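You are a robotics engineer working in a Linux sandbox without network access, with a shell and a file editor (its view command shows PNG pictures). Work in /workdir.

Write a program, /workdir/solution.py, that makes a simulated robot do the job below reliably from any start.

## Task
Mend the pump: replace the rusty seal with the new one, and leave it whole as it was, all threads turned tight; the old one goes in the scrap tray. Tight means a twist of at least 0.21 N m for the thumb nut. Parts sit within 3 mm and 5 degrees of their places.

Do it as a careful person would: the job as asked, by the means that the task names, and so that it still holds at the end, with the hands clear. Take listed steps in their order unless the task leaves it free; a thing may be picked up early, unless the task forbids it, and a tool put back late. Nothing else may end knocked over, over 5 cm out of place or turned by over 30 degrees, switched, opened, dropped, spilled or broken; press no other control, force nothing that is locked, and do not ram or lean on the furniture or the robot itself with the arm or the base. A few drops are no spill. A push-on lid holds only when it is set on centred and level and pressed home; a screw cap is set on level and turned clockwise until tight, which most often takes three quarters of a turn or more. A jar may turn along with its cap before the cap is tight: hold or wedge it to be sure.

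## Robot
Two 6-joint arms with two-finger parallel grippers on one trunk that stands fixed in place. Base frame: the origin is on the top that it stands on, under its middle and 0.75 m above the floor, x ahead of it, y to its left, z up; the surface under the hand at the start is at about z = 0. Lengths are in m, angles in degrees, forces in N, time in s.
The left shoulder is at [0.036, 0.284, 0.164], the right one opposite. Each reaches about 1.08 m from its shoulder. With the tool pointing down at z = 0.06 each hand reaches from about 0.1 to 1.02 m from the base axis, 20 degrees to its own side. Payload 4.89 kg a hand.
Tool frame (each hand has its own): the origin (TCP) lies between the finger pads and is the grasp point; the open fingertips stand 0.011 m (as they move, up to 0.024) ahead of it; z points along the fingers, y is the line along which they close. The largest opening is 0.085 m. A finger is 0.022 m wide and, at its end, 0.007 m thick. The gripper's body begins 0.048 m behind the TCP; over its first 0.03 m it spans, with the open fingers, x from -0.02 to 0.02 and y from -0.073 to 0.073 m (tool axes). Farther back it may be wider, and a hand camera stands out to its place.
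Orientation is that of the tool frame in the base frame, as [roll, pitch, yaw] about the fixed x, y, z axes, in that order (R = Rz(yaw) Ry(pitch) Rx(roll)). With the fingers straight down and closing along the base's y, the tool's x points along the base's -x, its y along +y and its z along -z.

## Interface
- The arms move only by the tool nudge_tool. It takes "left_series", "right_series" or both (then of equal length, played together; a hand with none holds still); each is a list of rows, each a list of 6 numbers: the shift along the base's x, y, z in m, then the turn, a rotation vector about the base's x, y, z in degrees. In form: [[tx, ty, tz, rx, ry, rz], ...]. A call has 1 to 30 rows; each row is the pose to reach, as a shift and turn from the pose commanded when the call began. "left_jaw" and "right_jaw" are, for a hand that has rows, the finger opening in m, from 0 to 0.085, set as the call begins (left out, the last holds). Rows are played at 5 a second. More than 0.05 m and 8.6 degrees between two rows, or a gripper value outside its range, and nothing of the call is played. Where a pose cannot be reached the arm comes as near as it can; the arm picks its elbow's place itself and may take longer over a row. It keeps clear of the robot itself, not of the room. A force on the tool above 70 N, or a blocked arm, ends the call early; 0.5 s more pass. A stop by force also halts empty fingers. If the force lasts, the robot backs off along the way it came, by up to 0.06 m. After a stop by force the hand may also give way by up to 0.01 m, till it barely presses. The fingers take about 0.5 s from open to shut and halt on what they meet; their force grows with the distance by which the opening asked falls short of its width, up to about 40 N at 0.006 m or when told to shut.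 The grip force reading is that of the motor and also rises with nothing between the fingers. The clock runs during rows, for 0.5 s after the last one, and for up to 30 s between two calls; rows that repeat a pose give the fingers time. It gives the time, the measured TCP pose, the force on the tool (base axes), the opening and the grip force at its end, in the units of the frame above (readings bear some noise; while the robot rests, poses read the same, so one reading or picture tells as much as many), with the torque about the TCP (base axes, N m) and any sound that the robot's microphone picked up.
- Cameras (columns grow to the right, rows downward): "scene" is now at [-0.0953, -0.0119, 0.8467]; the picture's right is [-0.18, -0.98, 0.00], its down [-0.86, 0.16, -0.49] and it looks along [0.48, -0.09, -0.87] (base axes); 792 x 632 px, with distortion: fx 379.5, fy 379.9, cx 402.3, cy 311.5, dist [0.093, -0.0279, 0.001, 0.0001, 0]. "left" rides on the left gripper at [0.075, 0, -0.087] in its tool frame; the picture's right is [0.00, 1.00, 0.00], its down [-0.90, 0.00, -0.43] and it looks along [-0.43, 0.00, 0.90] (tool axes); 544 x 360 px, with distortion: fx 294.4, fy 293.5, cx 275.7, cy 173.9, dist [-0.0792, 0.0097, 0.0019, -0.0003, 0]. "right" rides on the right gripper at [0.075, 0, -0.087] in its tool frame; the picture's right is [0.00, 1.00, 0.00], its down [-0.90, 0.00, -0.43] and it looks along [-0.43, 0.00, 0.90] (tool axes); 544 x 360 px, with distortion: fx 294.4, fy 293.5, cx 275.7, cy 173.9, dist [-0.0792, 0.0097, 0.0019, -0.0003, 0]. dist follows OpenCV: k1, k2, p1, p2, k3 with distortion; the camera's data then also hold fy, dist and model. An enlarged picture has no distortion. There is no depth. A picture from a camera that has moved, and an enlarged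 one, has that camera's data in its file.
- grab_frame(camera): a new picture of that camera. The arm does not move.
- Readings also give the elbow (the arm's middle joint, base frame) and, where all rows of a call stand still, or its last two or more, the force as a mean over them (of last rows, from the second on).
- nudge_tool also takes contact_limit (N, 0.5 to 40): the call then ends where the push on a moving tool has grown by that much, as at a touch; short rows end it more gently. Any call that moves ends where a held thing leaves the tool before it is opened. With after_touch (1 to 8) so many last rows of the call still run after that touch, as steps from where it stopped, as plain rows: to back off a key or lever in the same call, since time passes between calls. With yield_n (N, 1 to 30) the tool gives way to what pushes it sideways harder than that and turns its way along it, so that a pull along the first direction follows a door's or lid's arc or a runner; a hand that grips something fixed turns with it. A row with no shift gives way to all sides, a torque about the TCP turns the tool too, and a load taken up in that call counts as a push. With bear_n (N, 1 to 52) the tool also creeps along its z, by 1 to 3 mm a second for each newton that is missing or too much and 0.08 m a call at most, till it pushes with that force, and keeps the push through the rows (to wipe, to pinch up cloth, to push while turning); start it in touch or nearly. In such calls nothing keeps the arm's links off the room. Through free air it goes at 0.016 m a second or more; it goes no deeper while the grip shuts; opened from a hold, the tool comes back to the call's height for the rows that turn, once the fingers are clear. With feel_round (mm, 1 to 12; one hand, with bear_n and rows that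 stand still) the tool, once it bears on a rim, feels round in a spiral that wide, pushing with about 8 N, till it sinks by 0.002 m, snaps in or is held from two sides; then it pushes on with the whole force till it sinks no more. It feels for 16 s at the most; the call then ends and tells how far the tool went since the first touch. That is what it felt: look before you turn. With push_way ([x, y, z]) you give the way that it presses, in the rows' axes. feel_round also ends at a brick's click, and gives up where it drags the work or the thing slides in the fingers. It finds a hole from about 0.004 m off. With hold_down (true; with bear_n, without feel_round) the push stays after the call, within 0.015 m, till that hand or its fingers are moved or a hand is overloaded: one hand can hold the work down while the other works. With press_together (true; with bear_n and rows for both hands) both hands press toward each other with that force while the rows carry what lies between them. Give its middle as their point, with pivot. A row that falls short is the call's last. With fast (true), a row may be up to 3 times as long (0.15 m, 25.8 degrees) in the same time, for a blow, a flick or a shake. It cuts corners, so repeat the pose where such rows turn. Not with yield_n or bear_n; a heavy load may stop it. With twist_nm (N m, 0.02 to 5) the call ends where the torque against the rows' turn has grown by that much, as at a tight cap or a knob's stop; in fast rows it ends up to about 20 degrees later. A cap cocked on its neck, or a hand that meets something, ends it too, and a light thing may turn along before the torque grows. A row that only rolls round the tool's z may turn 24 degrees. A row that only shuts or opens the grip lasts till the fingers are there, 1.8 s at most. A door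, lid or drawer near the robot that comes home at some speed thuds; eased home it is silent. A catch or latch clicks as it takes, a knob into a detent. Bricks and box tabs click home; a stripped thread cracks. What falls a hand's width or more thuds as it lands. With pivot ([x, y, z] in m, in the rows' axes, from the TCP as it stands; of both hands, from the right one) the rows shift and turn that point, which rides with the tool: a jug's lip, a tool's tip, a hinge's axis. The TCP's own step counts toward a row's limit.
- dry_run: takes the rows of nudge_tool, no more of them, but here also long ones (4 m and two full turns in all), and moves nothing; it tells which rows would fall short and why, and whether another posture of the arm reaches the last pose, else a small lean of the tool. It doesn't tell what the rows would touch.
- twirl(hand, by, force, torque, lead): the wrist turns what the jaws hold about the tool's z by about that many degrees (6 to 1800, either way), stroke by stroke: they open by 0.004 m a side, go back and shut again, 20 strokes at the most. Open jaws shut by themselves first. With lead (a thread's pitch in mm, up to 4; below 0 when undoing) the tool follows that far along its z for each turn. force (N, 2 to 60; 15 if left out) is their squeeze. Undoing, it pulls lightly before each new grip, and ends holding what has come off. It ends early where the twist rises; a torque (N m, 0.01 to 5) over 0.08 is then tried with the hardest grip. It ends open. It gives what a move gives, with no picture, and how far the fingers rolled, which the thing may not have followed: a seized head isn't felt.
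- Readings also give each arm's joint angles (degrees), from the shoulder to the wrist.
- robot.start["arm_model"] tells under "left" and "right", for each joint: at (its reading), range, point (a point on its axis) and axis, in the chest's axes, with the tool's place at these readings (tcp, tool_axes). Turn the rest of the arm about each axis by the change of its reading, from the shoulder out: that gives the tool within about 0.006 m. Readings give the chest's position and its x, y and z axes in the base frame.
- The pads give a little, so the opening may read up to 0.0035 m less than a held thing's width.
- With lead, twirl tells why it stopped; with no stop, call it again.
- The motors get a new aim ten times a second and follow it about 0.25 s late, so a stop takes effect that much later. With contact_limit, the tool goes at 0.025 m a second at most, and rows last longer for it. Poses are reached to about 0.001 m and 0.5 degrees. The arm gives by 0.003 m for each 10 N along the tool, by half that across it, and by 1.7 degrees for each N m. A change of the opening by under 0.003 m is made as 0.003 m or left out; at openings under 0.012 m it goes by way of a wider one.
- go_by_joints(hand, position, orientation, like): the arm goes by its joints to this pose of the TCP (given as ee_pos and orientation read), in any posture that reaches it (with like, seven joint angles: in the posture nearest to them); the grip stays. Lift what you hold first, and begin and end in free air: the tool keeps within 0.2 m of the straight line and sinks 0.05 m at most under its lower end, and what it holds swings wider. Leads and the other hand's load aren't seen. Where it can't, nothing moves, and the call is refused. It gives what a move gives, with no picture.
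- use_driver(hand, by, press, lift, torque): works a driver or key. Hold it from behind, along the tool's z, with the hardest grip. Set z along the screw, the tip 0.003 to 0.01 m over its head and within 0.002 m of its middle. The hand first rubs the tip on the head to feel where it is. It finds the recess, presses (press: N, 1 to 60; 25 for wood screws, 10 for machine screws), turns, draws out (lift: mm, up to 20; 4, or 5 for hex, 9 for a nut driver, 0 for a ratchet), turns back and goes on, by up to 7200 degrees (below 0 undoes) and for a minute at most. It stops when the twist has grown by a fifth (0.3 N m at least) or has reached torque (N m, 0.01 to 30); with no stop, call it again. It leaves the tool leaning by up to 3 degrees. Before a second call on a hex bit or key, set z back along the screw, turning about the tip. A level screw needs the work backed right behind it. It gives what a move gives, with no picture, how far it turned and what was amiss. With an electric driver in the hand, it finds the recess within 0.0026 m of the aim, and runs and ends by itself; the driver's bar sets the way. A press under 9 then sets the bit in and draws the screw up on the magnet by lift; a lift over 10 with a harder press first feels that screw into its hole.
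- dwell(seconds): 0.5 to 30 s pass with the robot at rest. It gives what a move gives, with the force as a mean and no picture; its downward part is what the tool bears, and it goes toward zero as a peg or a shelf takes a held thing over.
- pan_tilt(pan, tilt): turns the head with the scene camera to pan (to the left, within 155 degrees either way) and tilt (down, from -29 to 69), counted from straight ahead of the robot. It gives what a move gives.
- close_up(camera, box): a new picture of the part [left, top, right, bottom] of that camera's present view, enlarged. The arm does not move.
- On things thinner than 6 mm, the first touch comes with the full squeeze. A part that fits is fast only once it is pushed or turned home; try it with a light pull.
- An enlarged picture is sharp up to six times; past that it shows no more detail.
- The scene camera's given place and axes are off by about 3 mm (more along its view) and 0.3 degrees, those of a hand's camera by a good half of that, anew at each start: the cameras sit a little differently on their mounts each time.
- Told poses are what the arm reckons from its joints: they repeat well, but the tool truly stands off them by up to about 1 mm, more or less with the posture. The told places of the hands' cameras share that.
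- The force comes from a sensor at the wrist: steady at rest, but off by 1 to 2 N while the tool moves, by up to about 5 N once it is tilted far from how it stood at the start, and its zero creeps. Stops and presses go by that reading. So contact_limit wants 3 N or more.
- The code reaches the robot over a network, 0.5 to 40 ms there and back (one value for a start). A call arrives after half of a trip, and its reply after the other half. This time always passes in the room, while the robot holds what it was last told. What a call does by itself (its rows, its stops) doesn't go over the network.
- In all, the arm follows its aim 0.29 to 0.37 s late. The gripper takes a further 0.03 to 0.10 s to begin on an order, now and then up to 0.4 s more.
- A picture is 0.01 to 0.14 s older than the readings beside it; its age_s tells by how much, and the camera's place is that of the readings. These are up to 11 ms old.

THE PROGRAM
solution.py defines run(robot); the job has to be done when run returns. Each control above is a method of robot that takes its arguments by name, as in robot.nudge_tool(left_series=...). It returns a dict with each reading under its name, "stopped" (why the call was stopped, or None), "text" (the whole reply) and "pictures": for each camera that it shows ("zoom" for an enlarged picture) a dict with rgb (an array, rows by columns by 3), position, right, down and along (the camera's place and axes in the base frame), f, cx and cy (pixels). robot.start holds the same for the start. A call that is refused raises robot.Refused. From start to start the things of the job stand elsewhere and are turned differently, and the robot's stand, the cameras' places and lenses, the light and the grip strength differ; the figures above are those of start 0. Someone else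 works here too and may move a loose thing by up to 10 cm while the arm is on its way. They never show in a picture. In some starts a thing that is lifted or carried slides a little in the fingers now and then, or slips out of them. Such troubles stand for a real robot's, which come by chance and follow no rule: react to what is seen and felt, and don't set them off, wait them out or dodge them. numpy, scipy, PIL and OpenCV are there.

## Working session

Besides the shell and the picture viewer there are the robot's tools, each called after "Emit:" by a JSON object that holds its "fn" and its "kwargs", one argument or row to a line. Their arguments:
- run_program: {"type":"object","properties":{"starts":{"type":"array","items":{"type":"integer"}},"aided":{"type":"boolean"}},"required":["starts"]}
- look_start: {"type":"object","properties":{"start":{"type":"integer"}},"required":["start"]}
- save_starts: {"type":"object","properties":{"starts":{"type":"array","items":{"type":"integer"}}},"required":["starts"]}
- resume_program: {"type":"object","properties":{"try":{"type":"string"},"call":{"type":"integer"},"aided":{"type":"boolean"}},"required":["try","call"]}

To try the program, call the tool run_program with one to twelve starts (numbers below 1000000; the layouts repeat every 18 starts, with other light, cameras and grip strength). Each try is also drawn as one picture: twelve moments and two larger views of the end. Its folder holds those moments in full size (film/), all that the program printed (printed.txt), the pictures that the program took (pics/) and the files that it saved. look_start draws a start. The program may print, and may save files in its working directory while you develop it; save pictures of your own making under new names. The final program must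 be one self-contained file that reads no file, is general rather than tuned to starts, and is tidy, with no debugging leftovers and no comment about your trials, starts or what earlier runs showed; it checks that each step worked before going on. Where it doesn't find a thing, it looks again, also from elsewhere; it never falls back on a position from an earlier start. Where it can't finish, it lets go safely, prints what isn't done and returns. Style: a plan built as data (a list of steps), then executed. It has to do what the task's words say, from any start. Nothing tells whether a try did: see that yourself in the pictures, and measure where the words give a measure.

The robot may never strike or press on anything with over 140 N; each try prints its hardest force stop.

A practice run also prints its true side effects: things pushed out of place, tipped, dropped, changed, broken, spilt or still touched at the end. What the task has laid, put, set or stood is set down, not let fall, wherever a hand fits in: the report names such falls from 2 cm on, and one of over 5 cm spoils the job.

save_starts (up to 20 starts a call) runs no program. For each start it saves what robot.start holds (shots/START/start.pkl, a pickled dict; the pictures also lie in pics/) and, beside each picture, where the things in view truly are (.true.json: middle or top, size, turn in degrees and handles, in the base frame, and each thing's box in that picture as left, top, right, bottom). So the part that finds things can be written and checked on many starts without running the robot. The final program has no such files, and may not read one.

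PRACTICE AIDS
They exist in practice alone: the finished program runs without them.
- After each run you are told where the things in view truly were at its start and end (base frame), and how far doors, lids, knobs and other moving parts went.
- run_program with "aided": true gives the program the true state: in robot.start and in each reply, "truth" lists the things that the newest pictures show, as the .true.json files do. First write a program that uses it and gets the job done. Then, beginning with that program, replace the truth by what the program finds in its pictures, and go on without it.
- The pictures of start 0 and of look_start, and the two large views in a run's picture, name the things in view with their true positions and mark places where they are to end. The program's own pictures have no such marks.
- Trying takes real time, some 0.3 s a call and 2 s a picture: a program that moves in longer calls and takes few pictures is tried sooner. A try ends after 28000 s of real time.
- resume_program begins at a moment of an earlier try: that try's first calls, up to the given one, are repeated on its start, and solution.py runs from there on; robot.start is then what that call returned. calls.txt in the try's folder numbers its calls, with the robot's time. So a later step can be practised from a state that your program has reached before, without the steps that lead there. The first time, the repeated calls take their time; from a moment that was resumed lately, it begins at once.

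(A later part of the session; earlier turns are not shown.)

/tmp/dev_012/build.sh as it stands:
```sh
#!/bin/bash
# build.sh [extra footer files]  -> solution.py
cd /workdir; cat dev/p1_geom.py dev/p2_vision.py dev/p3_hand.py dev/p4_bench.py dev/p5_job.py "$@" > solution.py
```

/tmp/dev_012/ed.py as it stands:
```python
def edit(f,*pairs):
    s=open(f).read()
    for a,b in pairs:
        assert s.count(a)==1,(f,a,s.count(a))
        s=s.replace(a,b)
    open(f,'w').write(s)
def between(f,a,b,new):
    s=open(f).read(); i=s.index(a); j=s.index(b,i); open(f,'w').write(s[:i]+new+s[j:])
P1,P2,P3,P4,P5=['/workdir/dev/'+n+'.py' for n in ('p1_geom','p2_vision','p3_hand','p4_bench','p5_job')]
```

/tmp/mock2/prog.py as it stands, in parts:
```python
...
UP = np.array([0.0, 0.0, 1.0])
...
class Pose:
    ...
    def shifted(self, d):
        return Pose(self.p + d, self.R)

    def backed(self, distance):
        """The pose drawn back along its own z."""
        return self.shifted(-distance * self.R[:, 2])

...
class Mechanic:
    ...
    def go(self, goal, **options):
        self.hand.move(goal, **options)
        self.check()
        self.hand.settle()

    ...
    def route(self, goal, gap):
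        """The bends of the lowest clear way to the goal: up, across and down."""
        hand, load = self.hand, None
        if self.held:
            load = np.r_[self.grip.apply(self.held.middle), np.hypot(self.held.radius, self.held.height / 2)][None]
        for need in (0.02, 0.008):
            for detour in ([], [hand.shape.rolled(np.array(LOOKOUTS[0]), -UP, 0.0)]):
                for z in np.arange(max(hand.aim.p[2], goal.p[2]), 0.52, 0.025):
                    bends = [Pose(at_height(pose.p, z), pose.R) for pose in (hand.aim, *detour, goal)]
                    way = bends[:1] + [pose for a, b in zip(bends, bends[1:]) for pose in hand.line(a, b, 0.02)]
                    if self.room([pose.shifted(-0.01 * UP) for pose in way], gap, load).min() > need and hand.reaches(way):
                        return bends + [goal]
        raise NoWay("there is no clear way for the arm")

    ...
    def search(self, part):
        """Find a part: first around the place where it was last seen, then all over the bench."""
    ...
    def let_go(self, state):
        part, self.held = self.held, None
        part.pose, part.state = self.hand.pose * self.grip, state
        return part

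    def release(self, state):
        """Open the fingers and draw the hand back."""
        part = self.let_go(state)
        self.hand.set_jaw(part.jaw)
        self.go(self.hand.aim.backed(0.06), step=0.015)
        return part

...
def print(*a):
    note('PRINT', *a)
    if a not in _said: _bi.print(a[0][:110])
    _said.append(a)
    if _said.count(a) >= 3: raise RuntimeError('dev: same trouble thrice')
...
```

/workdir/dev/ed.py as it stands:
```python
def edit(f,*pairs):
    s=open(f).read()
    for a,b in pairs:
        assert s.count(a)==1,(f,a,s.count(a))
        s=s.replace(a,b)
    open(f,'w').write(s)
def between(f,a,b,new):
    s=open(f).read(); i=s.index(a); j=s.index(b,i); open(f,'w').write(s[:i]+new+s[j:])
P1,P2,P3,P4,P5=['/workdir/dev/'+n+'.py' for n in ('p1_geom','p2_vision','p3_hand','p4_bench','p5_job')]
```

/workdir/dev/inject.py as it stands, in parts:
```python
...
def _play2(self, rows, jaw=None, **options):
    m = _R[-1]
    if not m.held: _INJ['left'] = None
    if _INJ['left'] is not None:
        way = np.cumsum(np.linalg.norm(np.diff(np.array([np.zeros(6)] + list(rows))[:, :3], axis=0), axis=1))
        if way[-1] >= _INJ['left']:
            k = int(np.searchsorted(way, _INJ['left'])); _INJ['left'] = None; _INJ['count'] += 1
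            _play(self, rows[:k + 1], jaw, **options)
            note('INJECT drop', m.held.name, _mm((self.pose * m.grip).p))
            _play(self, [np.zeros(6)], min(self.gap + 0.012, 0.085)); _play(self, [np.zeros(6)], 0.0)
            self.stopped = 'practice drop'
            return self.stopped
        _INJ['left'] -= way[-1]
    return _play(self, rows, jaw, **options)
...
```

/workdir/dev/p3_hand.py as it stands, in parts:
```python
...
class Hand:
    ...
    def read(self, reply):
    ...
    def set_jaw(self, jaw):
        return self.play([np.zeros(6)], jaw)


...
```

```bash
cd /workdir; grep -v "^  #" /tmp/mock2/log.txt | awk '/MOCK drop/{on=1} on' | head -32 | cut -c1-170
```

```text
MOCK drop [0.3    0.05   0.0157]
PRINT screw nut 1 tight: the nut 1 slipped out of the fingers
   pump True [194.9, 100.0] yaw -0.01 share 0.68 worst 0.66 n 1842 views 2 
STEP screw nut 1 tight
   sightings nut 1 [[299.5, 48.5, 10.0]]
   chose [299.5, 48.5, 120.0] yaw 180 lean 0 dry 150
   chose [318.3, 15.9, 113.4] yaw -60 lean 20 dry 153
   chose [336.6, 55.0, 113.4] yaw 10 lean 20 dry 156
   confirm nut 1 True [300.0, 50.0, 15.7] tilt 179.8 yaw -136.7 share 0.87 n 476 col 0.99 TRUE [0.3, 0.05, 0.0078] tilt 180 yaw -74
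   chose [302.7, 42.4, 27.3] yaw -71 lean 20 dry 159
   confirm nut 1 True [300.0, 50.0, 15.7] tilt 179.8 yaw -136.7 share 0.88 n 158 col 0.98 TRUE [0.3, 0.05, 0.0078] tilt 180 yaw -74
   confirm nut 1 True [300.0, 50.0, 15.7] tilt 179.8 yaw -136.7 share 0.93 n 150 col 0.98 TRUE [0.3, 0.05, 0.0078] tilt 180 yaw -74
   confirm nut 1 True [300.0, 50.0, 15.7] tilt 179.8 yaw -136.7 share 0.97 n 146 col 0.98 TRUE [0.3, 0.05, 0.0078] tilt 180 yaw -74
   confirm nut 1 True [300.0, 50.0, 15.7] tilt 179.8 yaw -136.7 share 0.95 n 146 col 0.98 TRUE [0.3, 0.05, 0.0079] tilt 180 yaw -74
   grasped nut 1 [-3.5, -0.0, 13.7] tilt 20.0
   chose [354.9, -74.0, 27.9] yaw 180 lean 55 dry 161
   grip nut 1  [-3.5, -0.0, 13.6] tilt 20.1 steady 0.71 slid 0.72 n 146 slid at [-3.3, -0.0, 13.2] world [345.8, -74.0, 67.3] TRUE [0.3381, -0.074, 0.0652] tilt 105 yaw 1
   confirm nut 1 True [346.2, -74.0, 17.2] tilt 104.9 yaw 96.6 share 0.38 n 156 col 0.98 TRUE [0.3381, -0.074, 0.0136] tilt 90 yaw 90
   chose [300.9, -74.0, 118.5] yaw 180 lean 20 dry 163
   chose [357.4, -106.6, 118.5] yaw -60 lean 20 dry 165
   chose [357.4, -41.4, 118.5] yaw 60 lean 20 dry 167
   sightings nut 1 []
   sightings nut 1 []
   sightings nut 1 []
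   sightings nut 1 []
   sightings nut 1 []
PRINT screw nut 1 tight: the nut 1 was not found
   pump False [194.9, 100.0] yaw 7.99 share 0.00 worst 0.00 n 0 views 0 
   find_pump False ([194.9, 100.0, 0.0], -0.008969416666228866)
STEP screw nut 1 tight
   sightings nut 1 []
   sightings nut 1 []
```

```bash
cd /workdir; awk '/MOCK drop/{on=1} on' /tmp/mock2/log.txt | awk '/grasped nut 1/{on=1} on' | head -24 | cut -c1-190
```

```text
   grasped nut 1 [-3.5, -0.0, 13.7] tilt 20.0
  #646 t=727(0s) r nudge n=10 {'contact_limit': 15} | p [0.3085, 0.0262, 0.0742] o [179.9, 20.1, -70.7] F [0.0, 0.0, 0.0] T [0.0, 0.0, 0.0] gap 0.0273 0.1 q6 0.5
   chose [354.9, -74.0, 27.9] yaw 180 lean 55 dry 161
  #649 t=728(0s) r nudge n=2 {} | p [0.3085, 0.0262, 0.0779] o [179.9, 20.1, -70.7] F [0.0, 0.0, 0.0] T [0.0, 0.0, 0.0] gap 0.0273 0.1 q6 0.5
  #650 t=732(0s) r nudge n=18 {} | p [0.3549, -0.074, 0.0779] o [180.0, -55.0, -180.0] F [0.0, 0.0, 0.0] T [0.0, 0.0, 0.0] gap 0.0273 0.1 q6 0.5
  #651 picture 130 close_up {'camera': 'right', 'box': [66, 67, 486, 345]}
   grip nut 1  [-3.5, -0.0, 13.6] tilt 20.1 steady 0.71 slid 0.72 n 146 slid at [-3.3, -0.0, 13.2] world [345.8, -74.0, 67.3] TRUE [0.3381, -0.074, 0.0652] tilt 105 yaw 168
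  #652 t=734(0s) r nudge n=8 {'contact_limit': 5} | p [0.3549, -0.074, 0.038] o [180.0, -55.0, -180.0] F [0.0, 0.0, 0.0] T [0.0, 0.0, 0.0] gap 0.0273 0.1 q6 0.5
  #653 t=735(0s) r nudge n=11 {'contact_limit': 4} | p [0.3549, -0.074, 0.0279] o [180.0, -55.0, -180.0] F [0.0, 0.0, 1.0] T [0.0, 0.0, 0.0] gap 0.0273 0.1 q6 0.5 STOP the commanded pose now
  #654 t=736(0s) r nudge n=1 {'right_jaw': 0.0413} | p [0.3549, -0.074, 0.0279] o [180.0, -55.0, -180.0] F [0.0, 0.0, 0.0] T [0.0, 0.0, 0.0] gap 0.0413 0.1 q6 0.5
  #655 t=738(0s) r nudge n=5 {} | p [0.404, -0.074, 0.0624] o [180.0, -55.0, -180.0] F [0.0, 0.0, 0.0] T [0.0, 0.0, 0.0] gap 0.0413 0.1 q6 0.5
  #656 picture 131 close_up {'camera': 'right', 'box': [194, 114, 357, 222]}
   confirm nut 1 True [346.2, -74.0, 17.2] tilt 104.9 yaw 96.6 share 0.38 n 156 col 0.98 TRUE [0.3381, -0.074, 0.0136] tilt 90 yaw 90
   chose [300.9, -74.0, 118.5] yaw 180 lean 20 dry 163
   chose [357.4, -106.6, 118.5] yaw -60 lean 20 dry 165
   chose [357.4, -41.4, 118.5] yaw 60 lean 20 dry 167
   sightings nut 1 []
   sightings nut 1 []
   sightings nut 1 []
   sightings nut 1 []
   sightings nut 1 []
PRINT screw nut 1 tight: the nut 1 was not found
   pump False [194.9, 100.0] yaw 7.99 share 0.00 worst 0.00 n 0 views 0 
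   find_pump False ([194.9, 100.0, 0.0], -0.008969416666228866)
```

```bash
cd /workdir; cat > /tmp/e7.py <<'EOF'
exec(open('/workdir/dev/ed.py').read())
edit(P5,('for need in (0.02, 0.008):','for need in (0.02, 0.008, 0.0):'),
('''        """Open the fingers and draw the hand back."""
        part = self.let_go(state)
        self.hand.set_jaw(part.jaw)
        self.go(self.hand.aim.backed(0.06), step=0.015)
''','''        """Open the fingers and raise the hand."""
        part = self.let_go(state)
        self.hand.set_jaw(part.jaw)
        self.go(self.hand.aim.shifted(0.06 * UP), step=0.015)
'''))
EOF
python /tmp/e7.py; (python dev/mock.py 2 "drop:shaft cap:2=(0.3,-0.05,0,180)" "drop:nut 1:1=(0.3,0.05,0,180)" > /tmp/a.txt 2>&1 & python dev/mock.py 14 "drop:rusty seal:1=(0.25,-0.05,0,180)" "drop:nut 2:1=(0.33,-0.25,0,90)" "drop:new seal:1=(0.05,-0.14,0,180)" "drop:diffuser:2=(0.3,0.1,0,0)" > /tmp/b.txt 2>&1; wait); cat /tmp/a.txt /tmp/b.txt | cut -c1-400; grep -v "^  #" /tmp/mock2/log.txt | awk '/MOCK drop/{on=1} on' | grep -E "grasped (sh|nut 1)|MOCK|PRINT" | head -40 | cut -c1-100
```

```text
screw nut 1 tight: the nut 1 slipped out of the fingers
The pump is mended.
sim 1102 s, real 42 s, 173 pictures unused {'drop:shaft cap:2': '(0.3,-0.05,0,180)'}
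rusty seal [-29.0, -182.0, -121.0] False | new seal [0.0, 0.0, 0.0] False | impeller [-0.0, -0.0, 0.0] False | shaft cap [0.0, -0.0, 0.0] True | diffuser [-0.1, -0.0, 0.0] False | cover [-0.0, -0.0, 0.0] False | nut 1 [0.1, -0.1, 0.0] True | nut 2 [-0.1, 0.2, 0.0] True | nut 3 [0.1, 0.1, 0.0] True
put the rusty seal in the scrap tray: the rusty seal slipped out of the fingers
fit the new seal: the new seal slipped out of the fingers
fit the diffuser: the diffuser slipped out of the fingers
fit the diffuser: the fingers cannot get at the diffuser
meError('dev: same trouble thrice')
                            ^^^^^^^^^^^^^^^^^^^^^^^^^^^^^^^^^^^^^^^^^^^^^^
RuntimeError: dev: same trouble thrice

sim 1111 s, real 119 s, 205 pictures unused {'drop:nut 2:1': '(0.33,-0.25,0,90)'}
rusty seal [22.0, -190.1, -108.1] False | new seal [0.0, -0.0, 0.0] False | impeller [-0.0, 0.0, 0.0] False | shaft cap [0.0, -0.0, 0.0] True | diffuser [155.0, 100.0, -147.0] False | cover [185.0, -274.0, -154.0] False | nut 1 [163.0, -98.1, -161.0] False | nut 2 [208.0, -199.7, -161.0] False | nut 3 [280.0, -108.4, -161.0] False
MOCK drop [0.3    0.05   0.0157]
PRINT screw nut 1 tight: the nut 1 slipped out of the fingers
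   grasped nut 1 [-3.6, 0.0, 13.7] tilt 20.0
   grasped nut 1 [6.6, 0.0, 25.8] tilt 140.0
   grasped nut 1 [0.0, 0.0, 26.9] tilt 180.0
PRINT The pump is mended.
```

```bash
cd /workdir; dev/build.sh dev/harness.py dev/trace.py dev/inject.py; python -c "import ast;ast.parse(open('solution.py').read())"
```

```text
(no output)
```

Emit:
{"fn": "run_program", "kwargs": {
  "starts": [109,112,114,115,116,117,118,120,121,123,124,125],
  "aided": true
}}

```text
start 109: the program ran to its end; ended at 1533 s after 1142 calls; force stops 0; side effects: none; picture: runs/013_start109/film.png
truly, at the start (base frame, m): new seal middle [0.258, -0.127, 0.006], turned 113.0 degrees; pump cover middle [0.204, 0.05, 0.176], turned -90.0 degrees; shaft cap middle [0.195, 0.05, 0.165], turned -90.0 degrees; thumb nut middle [0.257, 0.05, 0.169], turned -90.0 degrees; thumb nut middle [0.164, 0.104, 0.169], turned -90.0 degrees; thumb nut middle [0.164, -0.004, 0.169], turned -90.0 degrees; pump scrap top [0.205, -0.28, 0.004], turned -90.0 degrees; spare pump motor middle [0.196, 0.039, 0.09], turned -90.0 degrees; spares box middle [0.555, -0.39, 0.035], turned -96.0 degrees; leaflet middle [0.43, 0.355, 0.133], turned -91.0 degrees
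truly, at the end (base frame, m): new seal middle [0.196, 0.05, 0.131], turned 112.0 degrees; diffuser plate middle [0.196, 0.05, 0.158], turned -90.0 degrees; pump cover middle [0.204, 0.05, 0.176], turned -90.0 degrees; shaft cap middle [0.195, 0.05, 0.165], turned -82.0 degrees; thumb nut middle [0.257, 0.05, 0.169], turned 95.0 degrees; thumb nut middle [0.164, 0.103, 0.169], turned 113.0 degrees; thumb nut middle [0.164, -0.004, 0.169], turned 89.0 degrees; rusty seal middle [0.205, -0.283, 0.01], turned -70.0 degrees; pump scrap top [0.205, -0.28, 0.004], turned -90.0 degrees
put the rusty seal in the scrap tray: the rusty seal is stuck
press on the shaft cap: the shaft cap does not hold
The pump is mended.

start 112: the program ran to its end; ended at 1608 s after 1173 calls; force stops 0; side effects: none; picture: runs/013_start112/film.png
truly, at the start (base frame, m): new seal middle [0.258, -0.096, 0.006], turned 155.0 degrees; pump cover middle [0.204, 0.1, 0.176], turned -90.0 degrees; thumb nut middle [0.257, 0.1, 0.169], turned -90.0 degrees; thumb nut middle [0.164, 0.154, 0.169], turned -90.0 degrees; thumb nut middle [0.164, 0.046, 0.169], turned -90.0 degrees; pump scrap top [0.205, -0.23, 0.004], turned -90.0 degrees; leaflet middle [0.466, 0.287, 0.133], turned -71.0 degrees; spares box middle [0.555, -0.34, 0.035], turned -96.0 degrees
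truly, at the end (base frame, m): diffuser plate middle [0.196, 0.1, 0.158], turned -90.0 degrees; pump cover middle [0.204, 0.101, 0.176], turned -90.0 degrees; shaft cap middle [0.356, -0.156, 0.007], turned -95.0 degrees; thumb nut middle [0.257, 0.1, 0.169], turned 118.0 degrees; thumb nut middle [0.164, 0.154, 0.169], turned 117.0 degrees; thumb nut middle [0.164, 0.046, 0.169], turned 92.0 degrees; rusty seal middle [0.221, -0.23, 0.01], turned -87.0 degrees; pump scrap top [0.205, -0.23, 0.004], turned -90.0 degrees; scrap tray middle [0.205, -0.23, 0.014], turned -90.0 degrees
press on the shaft cap: the shaft cap does not hold
SKIP press on the shaft cap: the shaft cap is not where it was
The pump is mended.

start 114: the program ran to its end; ended at 1485 s after 1093 calls; force stops 0; side effects: none; picture: runs/013_start114/film.png
truly, at the start (base frame, m): new seal middle [0.265, -0.06, 0.006], turned 152.0 degrees; pump cover middle [0.204, 0.1, 0.176], turned -90.0 degrees; thumb nut middle [0.257, 0.1, 0.169], turned -90.0 degrees; thumb nut middle [0.164, 0.154, 0.169], turned -90.0 degrees; thumb nut middle [0.164, 0.046, 0.169], turned -90.0 degrees; leaflet middle [0.454, 0.359, 0.133], turned -92.0 degrees
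truly, at the end (base frame, m): diffuser plate middle [0.196, 0.101, 0.158], turned -90.0 degrees; pump cover middle [0.205, 0.1, 0.176], turned -90.0 degrees; shaft cap middle [0.195, 0.1, 0.165], turned -90.0 degrees; thumb nut middle [0.257, 0.1, 0.169], turned 104.0 degrees; thumb nut middle [0.164, 0.154, 0.169], turned 100.0 degrees; thumb nut middle [0.164, 0.046, 0.169], turned 92.0 degrees; rusty seal middle [0.223, -0.23, 0.01], turned -90.0 degrees; pump scrap top [0.205, -0.23, 0.004], turned -90.0 degrees; scrap tray middle [0.205, -0.23, 0.014], turned -90.0 degrees
The pump is mended.

start 115: the program ran to its end; ended at 1588 s after 1165 calls; force stops 0; side effects: pump nut2 is still touched; picture: runs/013_start115/film.png
truly, at the start (base frame, m): new seal middle [0.064, -0.064, 0.006], turned 81.0 degrees; diffuser plate middle [0.195, 0.1, 0.158], turned -90.0 degrees; pump cover middle [0.204, 0.1, 0.176], turned -90.0 degrees; shaft cap middle [0.195, 0.1, 0.165], turned -90.0 degrees; thumb nut middle [0.257, 0.1, 0.169], turned -90.0 degrees; thumb nut middle [0.164, 0.154, 0.169], turned -90.0 degrees; thumb nut middle [0.164, 0.046, 0.169], turned -90.0 degrees; pump scrap top [0.205, -0.23, 0.004], turned -90.0 degrees; spare pump motor middle [0.196, 0.089, 0.09], turned -90.0 degrees
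truly, at the end (base frame, m): diffuser plate middle [0.196, 0.101, 0.158], turned -92.0 degrees; pump cover middle [0.205, 0.101, 0.176], turned -90.0 degrees; shaft cap middle [0.195, 0.1, 0.165], turned -70.0 degrees; thumb nut middle [0.257, 0.1, 0.169], turned 80.0 degrees; thumb nut middle [0.164, 0.154, 0.169], turned 118.0 degrees; thumb nut middle [0.164, 0.046, 0.169], turned 93.0 degrees; pump scrap top [0.205, -0.23, 0.004], turned -90.0 degrees; spare pump motor middle [0.196, 0.089, 0.09], turned -90.0 degrees; scrap tray middle [0.205, -0.23, 0.014], turned -90.0 degrees; leaflet middle [0.46, 0.359, 0.133], turned -75.0 degrees
fit the diffuser: the diffuser is not where it was
or s.pics > _PICS: raise RuntimeError('dev limit')
                                           ^^^^^^^^^^^^^^^^^^^^^^^^^^^^^^^
RuntimeError: dev limit

start 116: the program ran to its end; ended at 1747 s after 1387 calls; force stops 0; side effects: none; picture: runs/013_start116/film.png
truly, at the start (base frame, m): new seal middle [0.209, -0.073, 0.006], turned 122.0 degrees; pump cover middle [0.204, 0.1, 0.176], turned -90.0 degrees; shaft cap middle [0.195, 0.1, 0.165], turned -90.0 degrees; thumb nut middle [0.257, 0.1, 0.169], turned -90.0 degrees; thumb nut middle [0.164, 0.154, 0.169], turned -90.0 degrees; thumb nut middle [0.164, 0.046, 0.169], turned -90.0 degrees; pump scrap top [0.205, -0.23, 0.004], turned -90.0 degrees; spares box middle [0.555, -0.34, 0.035], turned -96.0 degrees
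truly, at the end (base frame, m): diffuser plate middle [0.195, 0.1, 0.158], turned -90.0 degrees; pump cover middle [0.204, 0.101, 0.176], turned -90.0 degrees; shaft cap middle [0.195, 0.1, 0.165], turned -90.0 degrees; thumb nut middle [0.257, 0.1, 0.169], turned 86.0 degrees; thumb nut middle [0.164, 0.154, 0.169], turned 12.0 degrees; thumb nut middle [0.393, -0.161, 0.008], turned -106.0 degrees; rusty seal middle [0.222, -0.229, 0.01], turned -81.0 degrees; pump scrap top [0.205, -0.23, 0.004], turned -90.0 degrees; spare pump motor middle [0.196, 0.089, 0.09], turned -90.0 degrees; scrap tray middle [0.205, -0.23, 0.014], turned -90.0 degrees; leaflet middle [0.393, 0.45, 0.133], turned -80.0 degrees
screw nut 1 tight: the nut 1 did not go into its place
screw nut 2 tight: the nut 2 is not where it was
or s.pics > _PICS: raise RuntimeError('dev limit')
                                           ^^^^^^^^^^^^^^^^^^^^^^^^^^^^^^^
RuntimeError: dev limit

start 117: the program ran to its end; ended at 1637 s after 1209 calls; force stops 0; side effects: pump nut2 is still touched; picture: runs/013_start117/film.png
truly, at the start (base frame, m): new seal middle [0.079, -0.116, 0.006], turned -50.0 degrees; diffuser plate middle [0.195, 0.1, 0.158], turned -90.0 degrees; pump cover middle [0.204, 0.1, 0.176], turned -90.0 degrees; shaft cap middle [0.195, 0.1, 0.165], turned -90.0 degrees; thumb nut middle [0.257, 0.1, 0.169], turned -90.0 degrees; thumb nut middle [0.164, 0.154, 0.169], turned -90.0 degrees; thumb nut middle [0.164, 0.046, 0.169], turned -90.0 degrees; pump scrap top [0.205, -0.23, 0.004], turned -90.0 degrees; spares box middle [0.555, -0.34, 0.035], turned -96.0 degrees; spare pump motor middle [0.196, 0.089, 0.09], turned -90.0 degrees
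truly, at the end (base frame, m): impeller middle [0.195, 0.1, 0.147], turned -91.0 degrees; diffuser plate middle [0.196, 0.1, 0.158], turned -90.0 degrees; pump cover middle [0.204, 0.101, 0.176], turned -90.0 degrees; shaft cap middle [0.195, 0.1, 0.165], turned -93.0 degrees; thumb nut middle [0.257, 0.1, 0.169], turned 87.0 degrees; thumb nut middle [0.164, 0.154, 0.169], turned 111.0 degrees; thumb nut middle [0.164, 0.046, 0.171], turned -128.0 degrees; rusty seal middle [0.221, -0.229, 0.01], turned -89.0 degrees; pump scrap top [0.205, -0.23, 0.004], turned -90.0 degrees; spare pump motor middle [0.196, 0.089, 0.09], turned -90.0 degrees; scrap tray middle [0.205, -0.23, 0.014], turned -90.0 degrees
screw nut 3 tight: the nut 3 did not go into its place
or s.pics > _PICS: raise RuntimeError('dev limit')
                                           ^^^^^^^^^^^^^^^^^^^^^^^^^^^^^^^
RuntimeError: dev limit

start 118: the program ran to its end; ended at 1634 s after 1237 calls; force stops 0; side effects: none; picture: runs/013_start118/film.png
truly, at the start (base frame, m): diffuser plate middle [0.195, 0.1, 0.158], turned -90.0 degrees; pump cover middle [0.204, 0.1, 0.176], turned -90.0 degrees; thumb nut middle [0.257, 0.1, 0.169], turned -90.0 degrees; thumb nut middle [0.164, 0.154, 0.169], turned -90.0 degrees; thumb nut middle [0.164, 0.046, 0.169], turned -90.0 degrees; pump scrap top [0.201, -0.108, 0.004], turned 179.0 degrees; leaflet middle [0.482, 0.39, 0.133], turned -90.0 degrees; spares box middle [0.555, -0.34, 0.035], turned -96.0 degrees; spare pump motor middle [0.196, 0.089, 0.09], turned -90.0 degrees
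truly, at the end (base frame, m): diffuser plate middle [0.195, 0.1, 0.158], turned -95.0 degrees; pump cover middle [0.204, 0.1, 0.176], turned -90.0 degrees; shaft cap middle [0.459, -0.099, 0.007], turned -88.0 degrees; thumb nut middle [0.257, 0.1, 0.169], turned -160.0 degrees; thumb nut middle [0.164, 0.154, 0.169], turned 119.0 degrees; thumb nut middle [0.164, 0.046, 0.169], turned 90.0 degrees; rusty seal middle [0.203, -0.11, 0.01], turned -81.0 degrees; pump scrap top [0.201, -0.108, 0.004], turned 179.0 degrees; spare pump motor middle [0.196, 0.089, 0.09], turned -90.0 degrees; scrap tray middle [0.201, -0.108, 0.014], turned 179.0 degrees; leaflet middle [0.482, 0.39, 0.133], turned -90.0 degrees
press on the shaft cap: the shaft cap does not hold
SKIP press on the shaft cap: the shaft cap does not hold
or s.pics > _PICS: raise RuntimeError('dev limit')
                                           ^^^^^^^^^^^^^^^^^^^^^^^^^^^^^^^
RuntimeError: dev limit

start 120: the program ran to its end; ended at 1912 s after 1560 calls; force stops 0; side effects: pump seal old was dropped, not set down; picture: runs/013_start120/film.png
truly, at the start (base frame, m): pump cover middle [0.204, 0.1, 0.176], turned -90.0 degrees; thumb nut middle [0.257, 0.1, 0.169], turned -90.0 degrees; thumb nut middle [0.164, 0.154, 0.169], turned -90.0 degrees; thumb nut middle [0.164, 0.046, 0.169], turned -90.0 degrees; pump scrap top [0.205, -0.23, 0.004], turned -90.0 degrees; leaflet middle [0.432, 0.371, 0.133], turned -78.0 degrees
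truly, at the end (base frame, m): new seal middle [0.487, -0.178, 0.006], turned 65.0 degrees; impeller middle [0.195, 0.1, 0.147], turned -89.0 degrees; diffuser plate middle [0.282, -0.057, 0.011], turned -90.0 degrees; pump cover middle [0.499, -0.058, 0.022], turned -90.0 degrees; shaft cap middle [0.37, -0.033, 0.007], turned -89.0 degrees; thumb nut middle [0.37, -0.098, 0.008], turned -112.0 degrees; thumb nut middle [0.322, -0.146, 0.008], turned -137.0 degrees; thumb nut middle [0.395, -0.162, 0.008], turned -112.0 degrees; pump scrap top [0.205, -0.23, 0.004], turned -90.0 degrees; spare pump motor middle [0.196, 0.089, 0.09], turned -90.0 degrees; scrap tray middle [0.205, -0.23, 0.014], turned -90.0 degrees; spares box middle [0.555, -0.34, 0.035], turned -96.0 degrees; leaflet middle [0.432, 0.371, 0.133], turned -78.0 degrees
SKIP put the rusty seal in the scrap tray: the rusty seal was not found
fit the new seal: the fingers cannot get at the new seal
fit the new seal: the new seal did not go into its place
SKIP fit the new seal: the new seal was not found
press on the shaft cap: the shaft cap does not hold
SKIP press on the shaft cap: the shaft cap does not hold
 raise RuntimeError('dev: gave up')
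                                                    ^^^^^^^^^^^^^^^^^^^^^^^^^^^^^^^^^^
RuntimeError: dev: gave up

start 121: the program ran to its end; ended at 1695 s after 1259 calls; force stops 0; side effects: pump nut2 is still touched; picture: runs/013_start121/film.png
truly, at the start (base frame, m): new seal middle [0.327, -0.037, 0.006], turned -18.0 degrees; pump cover middle [0.204, 0.15, 0.176], turned -90.0 degrees; thumb nut middle [0.257, 0.15, 0.169], turned -90.0 degrees; thumb nut middle [0.164, 0.204, 0.169], turned -90.0 degrees; thumb nut middle [0.164, 0.096, 0.169], turned -90.0 degrees; pump scrap top [0.205, -0.18, 0.004], turned -90.0 degrees; leaflet middle [0.389, 0.486, 0.133], turned -87.0 degrees
truly, at the end (base frame, m): impeller middle [0.195, 0.15, 0.147], turned -90.0 degrees; diffuser plate middle [0.195, 0.151, 0.158], turned -90.0 degrees; pump cover middle [0.204, 0.15, 0.176], turned -90.0 degrees; shaft cap middle [0.195, 0.15, 0.165], turned -91.0 degrees; thumb nut middle [0.257, 0.15, 0.169], turned 88.0 degrees; thumb nut middle [0.164, 0.204, 0.169], turned 120.0 degrees; thumb nut middle [0.165, 0.097, 0.215], turned 80.0 degrees; rusty seal middle [0.21, -0.178, 0.01], turned -90.0 degrees; pump scrap top [0.205, -0.18, 0.004], turned -90.0 degrees; spare pump motor middle [0.196, 0.139, 0.09], turned -90.0 degrees; scrap tray middle [0.205, -0.18, 0.014], turned -90.0 degrees
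press on the shaft cap: the shaft cap does not hold
screw nut 3 tight: the nut 3 did not go into its place
or s.pics > _PICS: raise RuntimeError('dev limit')
                                           ^^^^^^^^^^^^^^^^^^^^^^^^^^^^^^^
RuntimeError: dev limit

start 123: the program ran to its end; ended at 1571 s after 1157 calls; force stops 0; side effects: none; picture: runs/013_start123/film.png
truly, at the start (base frame, m): new seal middle [0.216, -0.006, 0.006], turned 140.0 degrees; pump cover middle [0.204, 0.15, 0.176], turned -90.0 degrees; thumb nut middle [0.257, 0.15, 0.169], turned -90.0 degrees; thumb nut middle [0.164, 0.204, 0.169], turned -90.0 degrees; thumb nut middle [0.164, 0.096, 0.169], turned -90.0 degrees; leaflet middle [0.427, 0.461, 0.133], turned -73.0 degrees
truly, at the end (base frame, m): diffuser plate middle [0.195, 0.15, 0.158], turned -90.0 degrees; pump cover middle [0.204, 0.15, 0.176], turned -90.0 degrees; shaft cap middle [0.195, 0.15, 0.165], turned -90.0 degrees; thumb nut middle [0.257, 0.15, 0.169], turned 157.0 degrees; thumb nut middle [0.164, 0.204, 0.169], turned 117.0 degrees; thumb nut middle [0.164, 0.096, 0.169], turned 71.0 degrees; rusty seal middle [0.078, -0.146, 0.01], turned -90.0 degrees
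The pump is mended.

start 124: the program ran to its end; ended at 1648 s after 1274 calls; force stops 0; side effects: none; picture: runs/013_start124/film.png
truly, at the start (base frame, m): new seal middle [0.072, 0.093, 0.006], turned 169.0 degrees; pump cover middle [0.204, 0.05, 0.176], turned -90.0 degrees; thumb nut middle [0.257, 0.05, 0.169], turned -90.0 degrees; thumb nut middle [0.164, 0.104, 0.169], turned -90.0 degrees; thumb nut middle [0.164, -0.004, 0.169], turned -90.0 degrees; leaflet middle [0.423, 0.215, 0.133], turned -92.0 degrees
truly, at the end (base frame, m): diffuser plate middle [0.195, 0.05, 0.158], turned -84.0 degrees; pump cover middle [0.204, 0.049, 0.176], turned -91.0 degrees; shaft cap middle [0.286, -0.04, 0.01], turned 52.0 degrees; thumb nut middle [0.257, 0.05, 0.169], turned 82.0 degrees; thumb nut middle [0.164, 0.104, 0.169], turned 108.0 degrees; thumb nut middle [0.164, -0.004, 0.169], turned 88.0 degrees; rusty seal middle [0.208, -0.278, 0.01], turned -90.0 degrees; pump scrap top [0.205, -0.28, 0.004], turned -90.0 degrees
press on the shaft cap: the shaft cap is not where it was
press on the shaft cap: the fingers did not get hold of the shaft cap
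SKIP press on the shaft cap: the fingers did not get hold of the shaft cap
The pump is mended.

start 125: the program ran to its end; ended at 1816 s after 1499 calls; force stops 0; side effects: none; picture: runs/013_start125/film.png
truly, at the start (base frame, m): new seal middle [0.271, -0.1, 0.006], turned -28.0 degrees; pump cover middle [0.204, 0.1, 0.176], turned -90.0 degrees; thumb nut middle [0.257, 0.1, 0.169], turned -90.0 degrees; thumb nut middle [0.164, 0.154, 0.169], turned -90.0 degrees; thumb nut middle [0.164, 0.046, 0.169], turned -90.0 degrees; spares box middle [0.555, -0.34, 0.035], turned -96.0 degrees; leaflet middle [0.442, 0.392, 0.133], turned -103.0 degrees
truly, at the end (base frame, m): new seal middle [0.195, 0.1, 0.131], turned -27.0 degrees; impeller middle [0.195, 0.1, 0.147], turned -90.0 degrees; diffuser plate middle [0.196, 0.1, 0.158], turned -86.0 degrees; pump cover middle [0.404, -0.067, 0.022], turned -98.0 degrees; shaft cap middle [0.195, 0.1, 0.165], turned -35.0 degrees; thumb nut middle [0.386, -0.122, 0.008], turned -94.0 degrees; thumb nut middle [0.164, 0.154, 0.169], turned 76.0 degrees; thumb nut middle [0.394, -0.162, 0.008], turned -159.0 degrees; rusty seal middle [0.225, -0.231, 0.01], turned -90.0 degrees; spare pump motor middle [0.196, 0.089, 0.09], turned -90.0 degrees; leaflet middle [0.442, 0.392, 0.133], turned -103.0 degrees; scrap tray middle [0.205, -0.23, 0.014], turned -90.0 degrees
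take off the cover: the fingers cannot get at the cover
take off the cover: the fingers did not get hold of the cover
SKIP take off the cover: the fingers did not get hold of the cover
take out the diffuser: something is in the way of the diffuser
pull off the shaft cap: the fingers did not get hold of the shaft cap
press on the shaft cap: the fingers did not get hold of the shaft cap
press on the shaft cap: the shaft cap is not where it was
screw nut 1 tight: the nut 1 is not where it was
SKIP screw nut 1 tight: the nut 1 is not where it was
screw nut 2 tight: nut 2 does not get tight
or s.pics > _PICS: raise RuntimeError('dev limit')
                                           ^^^^^^^^^^^^^^^^^^^^^^^^^^^^^^^
RuntimeError: dev limit
```

```bash
cd /workdir; cat > dev/cap.py <<'EOF'
import sys,re,glob
for r in sorted(sum((glob.glob(f'/workdir/runs/{a}_*') for a in sys.argv[1:]),[])):
    L=open(r+'/log.txt').read().split('\n'); out=[]; step=''
    def pf(l):
        m=re.search(r'\| p \[\S+, \S+, (\S+)\].* F \[\S+, \S+, (\S+)\].* gap (\S+) (\S+)',l); return m and (round(float(m[1])*1000,1),float(m[2]),float(m[4]),'snap' if 'snap' in l else 'pop' if 'pop' in l else '')
    for i,l in enumerate(L):
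        if l.startswith('STEP'): step=l
        if 'heard: pop' in l and 'pull' in step: out.append('pull %s'%(pf(L[i-1]),))
        if "'contact_limit': 40" in l: out.append('\n     press %s'%' '.join(str(pf(x)).replace(', ',' ').replace(" ''",'') for x in L[i-1:i+4] if pf(x)))
    print(r[-12:],*out)
EOF
python dev/cap.py 012 013
```

```text
s/012_start0 pull (184.1, -18.8, 39.4, '') 
     press (185.7 2.1 39.7) (180.4 2.0 39.8 'snap') (180.4 1.8 39.7) (180.5 -4.9 39.4) (180.4 0.3 39.9)
/012_start11 pull (183.8, -13.8, 46.1, '') 
     press (185.7 0.3 45.7) (181.0 0.8 45.8 'snap') (181.0 -0.6 46.0) (181.0 -5.7 45.4) (181.0 -0.5 45.6)
/012_start14 pull (183.9, -18.2, 41.2, '')
s/012_start2 pull (183.3, -16.1, 42.7, '') 
     press (185.0 1.4 43.3) (180.8 2.1 43.1 'snap') (180.8 2.2 42.6) (180.8 -3.2 42.7) (180.8 1.6 42.6)
/012_start21 pull (184.1, -12.5, 40.5, '') 
     press (189.9 1.6 40.8) (180.6 0.8 41.0 'snap') (180.7 0.0 41.0) (180.7 -4.7 40.9) (180.7 -0.3 40.9)
s/012_start5 pull (183.5, -15.5, 46.7, '') 
     press (185.3 1.7 46.8) (181.2 0.9 46.9 'snap') (181.2 0.3 46.7) (181.3 -4.9 46.1) (181.2 0.4 46.9)
013_start109 pull (184.1, -16.0, 37.9, '') 
     press (185.2 0.9 37.5) (181.6 0.5 37.8 'snap') (181.8 0.4 37.8 'pop') (183.0 -0.8 37.9) (233.1 -1.3 37.6) 
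     press (190.2 0.0 37.9) (181.5 0.9 38.4 'snap') (181.5 -0.1 37.9) (181.6 -6.5 37.3) (181.6 -0.8 38.0)
013_start112 pull (183.4, -16.1, 42.5, '') 
     press (185.2 1.6 43.1) (180.8 1.3 43.4 'snap') (180.8 1.1 42.7) (182.7 0.4 42.8 'pop') (232.3 0.1 42.6) 
     press (185.4 1.9 42.9) (180.8 1.8 42.1 'snap') (180.8 0.9 42.7) (182.9 0.6 42.4 'pop') (233.0 0.0 42.5)
013_start114 pull (183.5, -11.6, 42.7, '') 
     press (190.1 0.3 42.5) (180.5 1.7 43.1 'snap') (180.5 1.0 43.0) (180.5 -5.3 42.4) (180.5 0.4 42.7)
013_start115 pull (183.2, -18.8, 39.0, '') 
     press (189.7 0.6 38.7) (181.0 2.5 38.9 'snap') (181.0 0.5 38.2) (181.0 -5.9 39.1) (181.0 0.0 38.9)
013_start116 pull (183.4, -13.0, 43.9, '') 
     press (185.3 1.0 43.9) (180.0 0.8 43.9 'snap') (180.0 -0.2 43.5) (180.0 -6.5 44.3) (180.0 -1.2 44.4)
013_start117 pull (183.6, -12.6, 39.9, '') 
     press (189.3 0.6 39.6) (180.9 1.8 39.2 'snap') (180.9 0.6 40.0) (180.9 -5.1 40.1) (180.9 0.0 39.6)
013_start118 pull (183.3, -16.4, 40.2, '') 
     press (185.1 1.0 40.1) (181.2 1.4 39.0 'snap') (181.2 0.4 39.8) (182.7 0.2 40.0 'pop') (232.4 -0.3 39.5) 
     press (190.3 0.1 39.5) (181.2 1.8 39.6 'snap') (181.2 0.1 39.9) (182.9 -0.4 40.1 'pop') (232.6 -0.3 39.5) 
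     press (189.6 -0.6 40.3) (181.0 0.9 40.0 'snap') (181.0 -0.2 39.7) (182.8 -0.4 39.7 'pop') (232.9 -0.9 39.3)
013_start120 pull (183.4, -16.1, 39.3, '') 
     press (190.9 0.2 39.5) (180.6 2.4 38.9 'snap') (180.5 0.2 39.4) (182.4 -0.5 38.7 'pop') (232.7 -0.7 38.6) 
     press (189.9 -0.3 38.7) (180.7 1.4 38.9 'snap') (180.7 0.6 38.7) (182.9 -0.5 38.7 'pop') (232.6 -0.6 38.9) 
     press (189.1 -0.5 38.9) (180.8 0.6 39.1 'snap') (180.8 0.2 38.5) (182.6 -0.2 38.8 'pop') (232.7 -0.4 38.6)
013_start121 pull (183.3, -15.4, 43.7, '') 
     press (185.1 1.8 43.9) (180.7 1.0 43.4 'snap') (180.8 0.6 43.7) (182.8 0.1 43.6 'pop') (232.3 -0.5 43.5) 
     press (185.3 2.0 43.7) (180.8 1.1 44.0 'snap') (180.8 0.7 44.2) (180.8 -5.5 43.7) (180.8 -0.4 43.7)
013_start123 pull (183.7, -15.4, 40.8, '') 
     press (185.2 2.1 40.5) (180.8 2.0 41.1 'snap') (180.8 0.7 40.7) (180.8 -5.5 41.2) (180.8 -0.3 40.6)
013_start124 pull (183.8, -19.0, 39.8, '') 
     press (184.8 0.8 39.6) (181.1 1.2 39.9 'snap') (181.1 -0.2 39.6) (183.7 1.2 40.4 'pop') (232.6 -0.5 39.8)
013_start125 pull (184.3, -13.4, 39.0, '') 
     press (184.8 1.6 39.7) (180.8 1.1 39.8 'snap') (180.9 0.7 39.8) (180.9 -4.5 39.7) (180.9 0.1 40.0)
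```

```bash
cd /workdir; for r in runs/013_*; do echo "== $r"; grep -E "INJECT|PRINT|SLID" $r/log.txt | sed -E 's/PRINT [^:]*: the (.*) slipped out of the fingers/(slip)/; s/ tilt.* slid at/ at/; s/world.*//; s/PRINT [^:]*: //' | cut -c1-75 | tr '\n' '|' | sed 's/|(slip)/*/g; s/INJECT drop/DROP/g'; echo; done
```

```text
== runs/013_start109
DROP nut 1 [338.7, -57.6, 222.1]*|DROP diffuser [194.7, 49.9, 174.4]*|DROP impeller [195.3, 49.7, 176.8]*|DROP impeller [195.3, 49.7, 159.6]*|DROP rusty seal [194.6, 50.0, 149.8]|the rusty seal is stuck|   grip shaft cap SLID [-0.8, -0.2, 25.7] at [-0.8, -0.2, 25.7] |the shaft cap does not hold|PRINT The pump is mended.|
== runs/013_start112
DROP nut 1 [256.6, 99.6, 204.4]*|DROP nut 1 [288.3, 45.4, 223.1]*|DROP nut 3 [163.8, 46.0, 201.3]*|DROP shaft cap [194.7, 99.6, 204.0]*|DROP rusty seal [194.8, 100.3, 169.9]*|   grip shaft cap SLID [0.0, -0.3, 23.9] at [0.0, -0.3, 23.9] |the shaft cap does not hold|   grip shaft cap SLID [0.2, -0.2, 23.8] at [0.2, -0.2, 23.8] |the shaft cap does not hold|the shaft cap is not where it was|PRINT The pump is mended.|
== runs/013_start114
DROP nut 1 [256.1, 99.3, 216.6]*|DROP nut 1 [287.6, 44.8, 221.6]*|DROP nut 2 [197.7, 89.8, 246.3]*|DROP nut 2 [197.7, 89.8, 234.1]*|DROP nut 2 [251.0, -11.9, 248.3]*|PRINT The pump is mended.|
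== runs/013_start115
   grip nut 1 SLID [0.5, -0.2, 28.8] at [0.5, -0.2, 28.8] |DROP nut 2 [163.7, 152.9, 211.4]*|DROP nut 2 [163.7, 152.6, 222.4]*|   grip nut 2 SLID [-0.2, -0.2, 29.3] at [-0.2, -0.2, 29.3] |DROP nut 3 [163.8, 45.9, 221.8]*|   grip nut 3 SLID [-0.2, -0.2, 29.4] at [-0.2, -0.2, 29.4] |DROP cover [194.3, 100.0, 176.6]*|   grip cover SLID [0.9, -0.2, 57.5] at [0.9, -0.2, 57.5] |DROP diffuser [194.5, 99.8, 186.8]*|the diffuser is not where it was|
== runs/013_start116
(slip)|DROP diffuser [195.1, 99.6, 187.9]*|DROP impeller [194.8, 99.3, 171.8]*|DROP rusty seal [194.5, 99.8, 169.5]*|DROP rusty seal [208.9, -83.1, 223.2]*|DROP impeller [337.9, -234.2, 49.8]*|the nut 1 did not go into its place|the nut 2 is not where it was**|
== runs/013_start117
DROP shaft cap [195.4, 99.9, 193.2]*|DROP shaft cap [195.8, 100.4, 193.6]*|DROP shaft cap [196.2, 99.6, 197.9]*|DROP impeller [195.6, 100.7, 167.5]*|DROP impeller [195.5, 100.3, 177.0]*|   grip cover SLID [0.6, 0.1, 55.3] at [0.6, 0.1, 55.3] |the nut 3 did not go into its place|the nut 3 did not go into its place|
== runs/013_start118
DROP nut 1 [326.9, -23.3, 221.4]*|DROP cover [194.5, 100.0, 241.0]*|DROP impeller [194.8, 100.1, 181.1]*|DROP impeller [194.7, 100.1, 166.7]*|DROP new seal [321.6, -1.8, 167.3]*|   grip shaft cap SLID [0.1, 0.0, 24.1] at [0.1, 0.0, 24.1] |the shaft cap does not hold|   grip shaft cap SLID [0.3, 0.1, 24.5] at [0.3, 0.1, 24.5] |the shaft cap does not hold|   grip shaft cap SLID [-0.1, 0.1, 24.9] at [-0.1, 0.1, 24.9] |the shaft cap does not hold|
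== runs/013_start120
DROP nut 1 [256.9, 99.8, 206.9]*|DROP diffuser [281.9, -57.9, 207.9]*|DROP rusty seal [198.2, 62.7, 225.0]*|the rusty seal was not found|the fingers cannot get at the new seal|the new seal did not go into its place|DROP new seal [458.2, -185.7, 45.1]*|the new seal was not found|DROP impeller [337.7, -234.1, 20.4]*|   grip shaft cap SLID [0.7, -0.4, 23.5] at [0.7, -0.4, 23.5] |the shaft cap does not hold|   grip shaft cap SLID [0.6, -0.4, 23.6] at [0.6, -0.4, 23.6] |the shaft cap does not hold|   grip shaft cap SLID [0.9, -0.5, 23.0] at [0.9, -0.5, 23.0] |the shaft cap does not hold|
== runs/013_start121
DROP nut 1 [288.8, 81.7, 221.5]*|DROP nut 1 [287.0, 82.2, 44.5]*|DROP cover [194.8, 149.9, 179.3]*|DROP cover [195.1, 149.8, 193.1]*|DROP diffuser [195.0, 150.2, 186.5]*|   grip shaft cap SLID [-0.1, 0.0, 23.9] at [-0.1, 0.0, 23.9] |the shaft cap does not hold|the nut 3 did not go into its place|the nut 3 did not go into its place|
== runs/013_start123
DROP nut 1 [261.4, 141.4, 222.2]*|DROP nut 2 [164.1, 203.5, 208.5]*|DROP nut 2 [163.7, 203.4, 211.4]*|DROP cover [194.4, 149.7, 178.6]*|DROP cover [194.6, 149.9, 178.0]*|PRINT The pump is mended.|
== runs/013_start124
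DROP nut 3 [164.2, -3.7, 217.7]*|   grip nut 3 SLID [-2.0, -0.3, 30.6] at [-2.0, -0.3, 30.6] |DROP diffuser [330.5, -24.3, 246.9]*|DROP diffuser [330.5, -41.0, 44.8]*|DROP diffuser [329.4, -40.2, 162.3]*|the shaft cap is not where it was|DROP shaft cap [313.4, -66.4, 88.8]*|the fingers did not get hold of the shaft cap|the fingers did not get hold of the shaft cap|PRINT The pump is mended.|
== runs/013_start125
DROP nut 3 [230.2, -13.3, 222.0]*|DROP nut 3 [419.4, 145.0, 26.2]*|DROP cover [228.0, 81.8, 279.2]*|the fingers cannot get at the cover|the fingers did not get hold of the cover|the fingers did not get hold of the cover|something is in the way of the diffuser|something is in the way of the diffuser|DROP shaft cap [194.3, 100.0, 208.1]*|DROP shaft cap [298.2, -41.7, 211.5]*|the fingers did not get hold of the shaft cap|the fingers did not get hold of the shaft cap|the shaft cap is not where it was|the nut 1 is not where it was|the nut 1 is not where it was|the nut 1 is not where it was|nut 2 does not get tight|nut 2 does not get tight|
```

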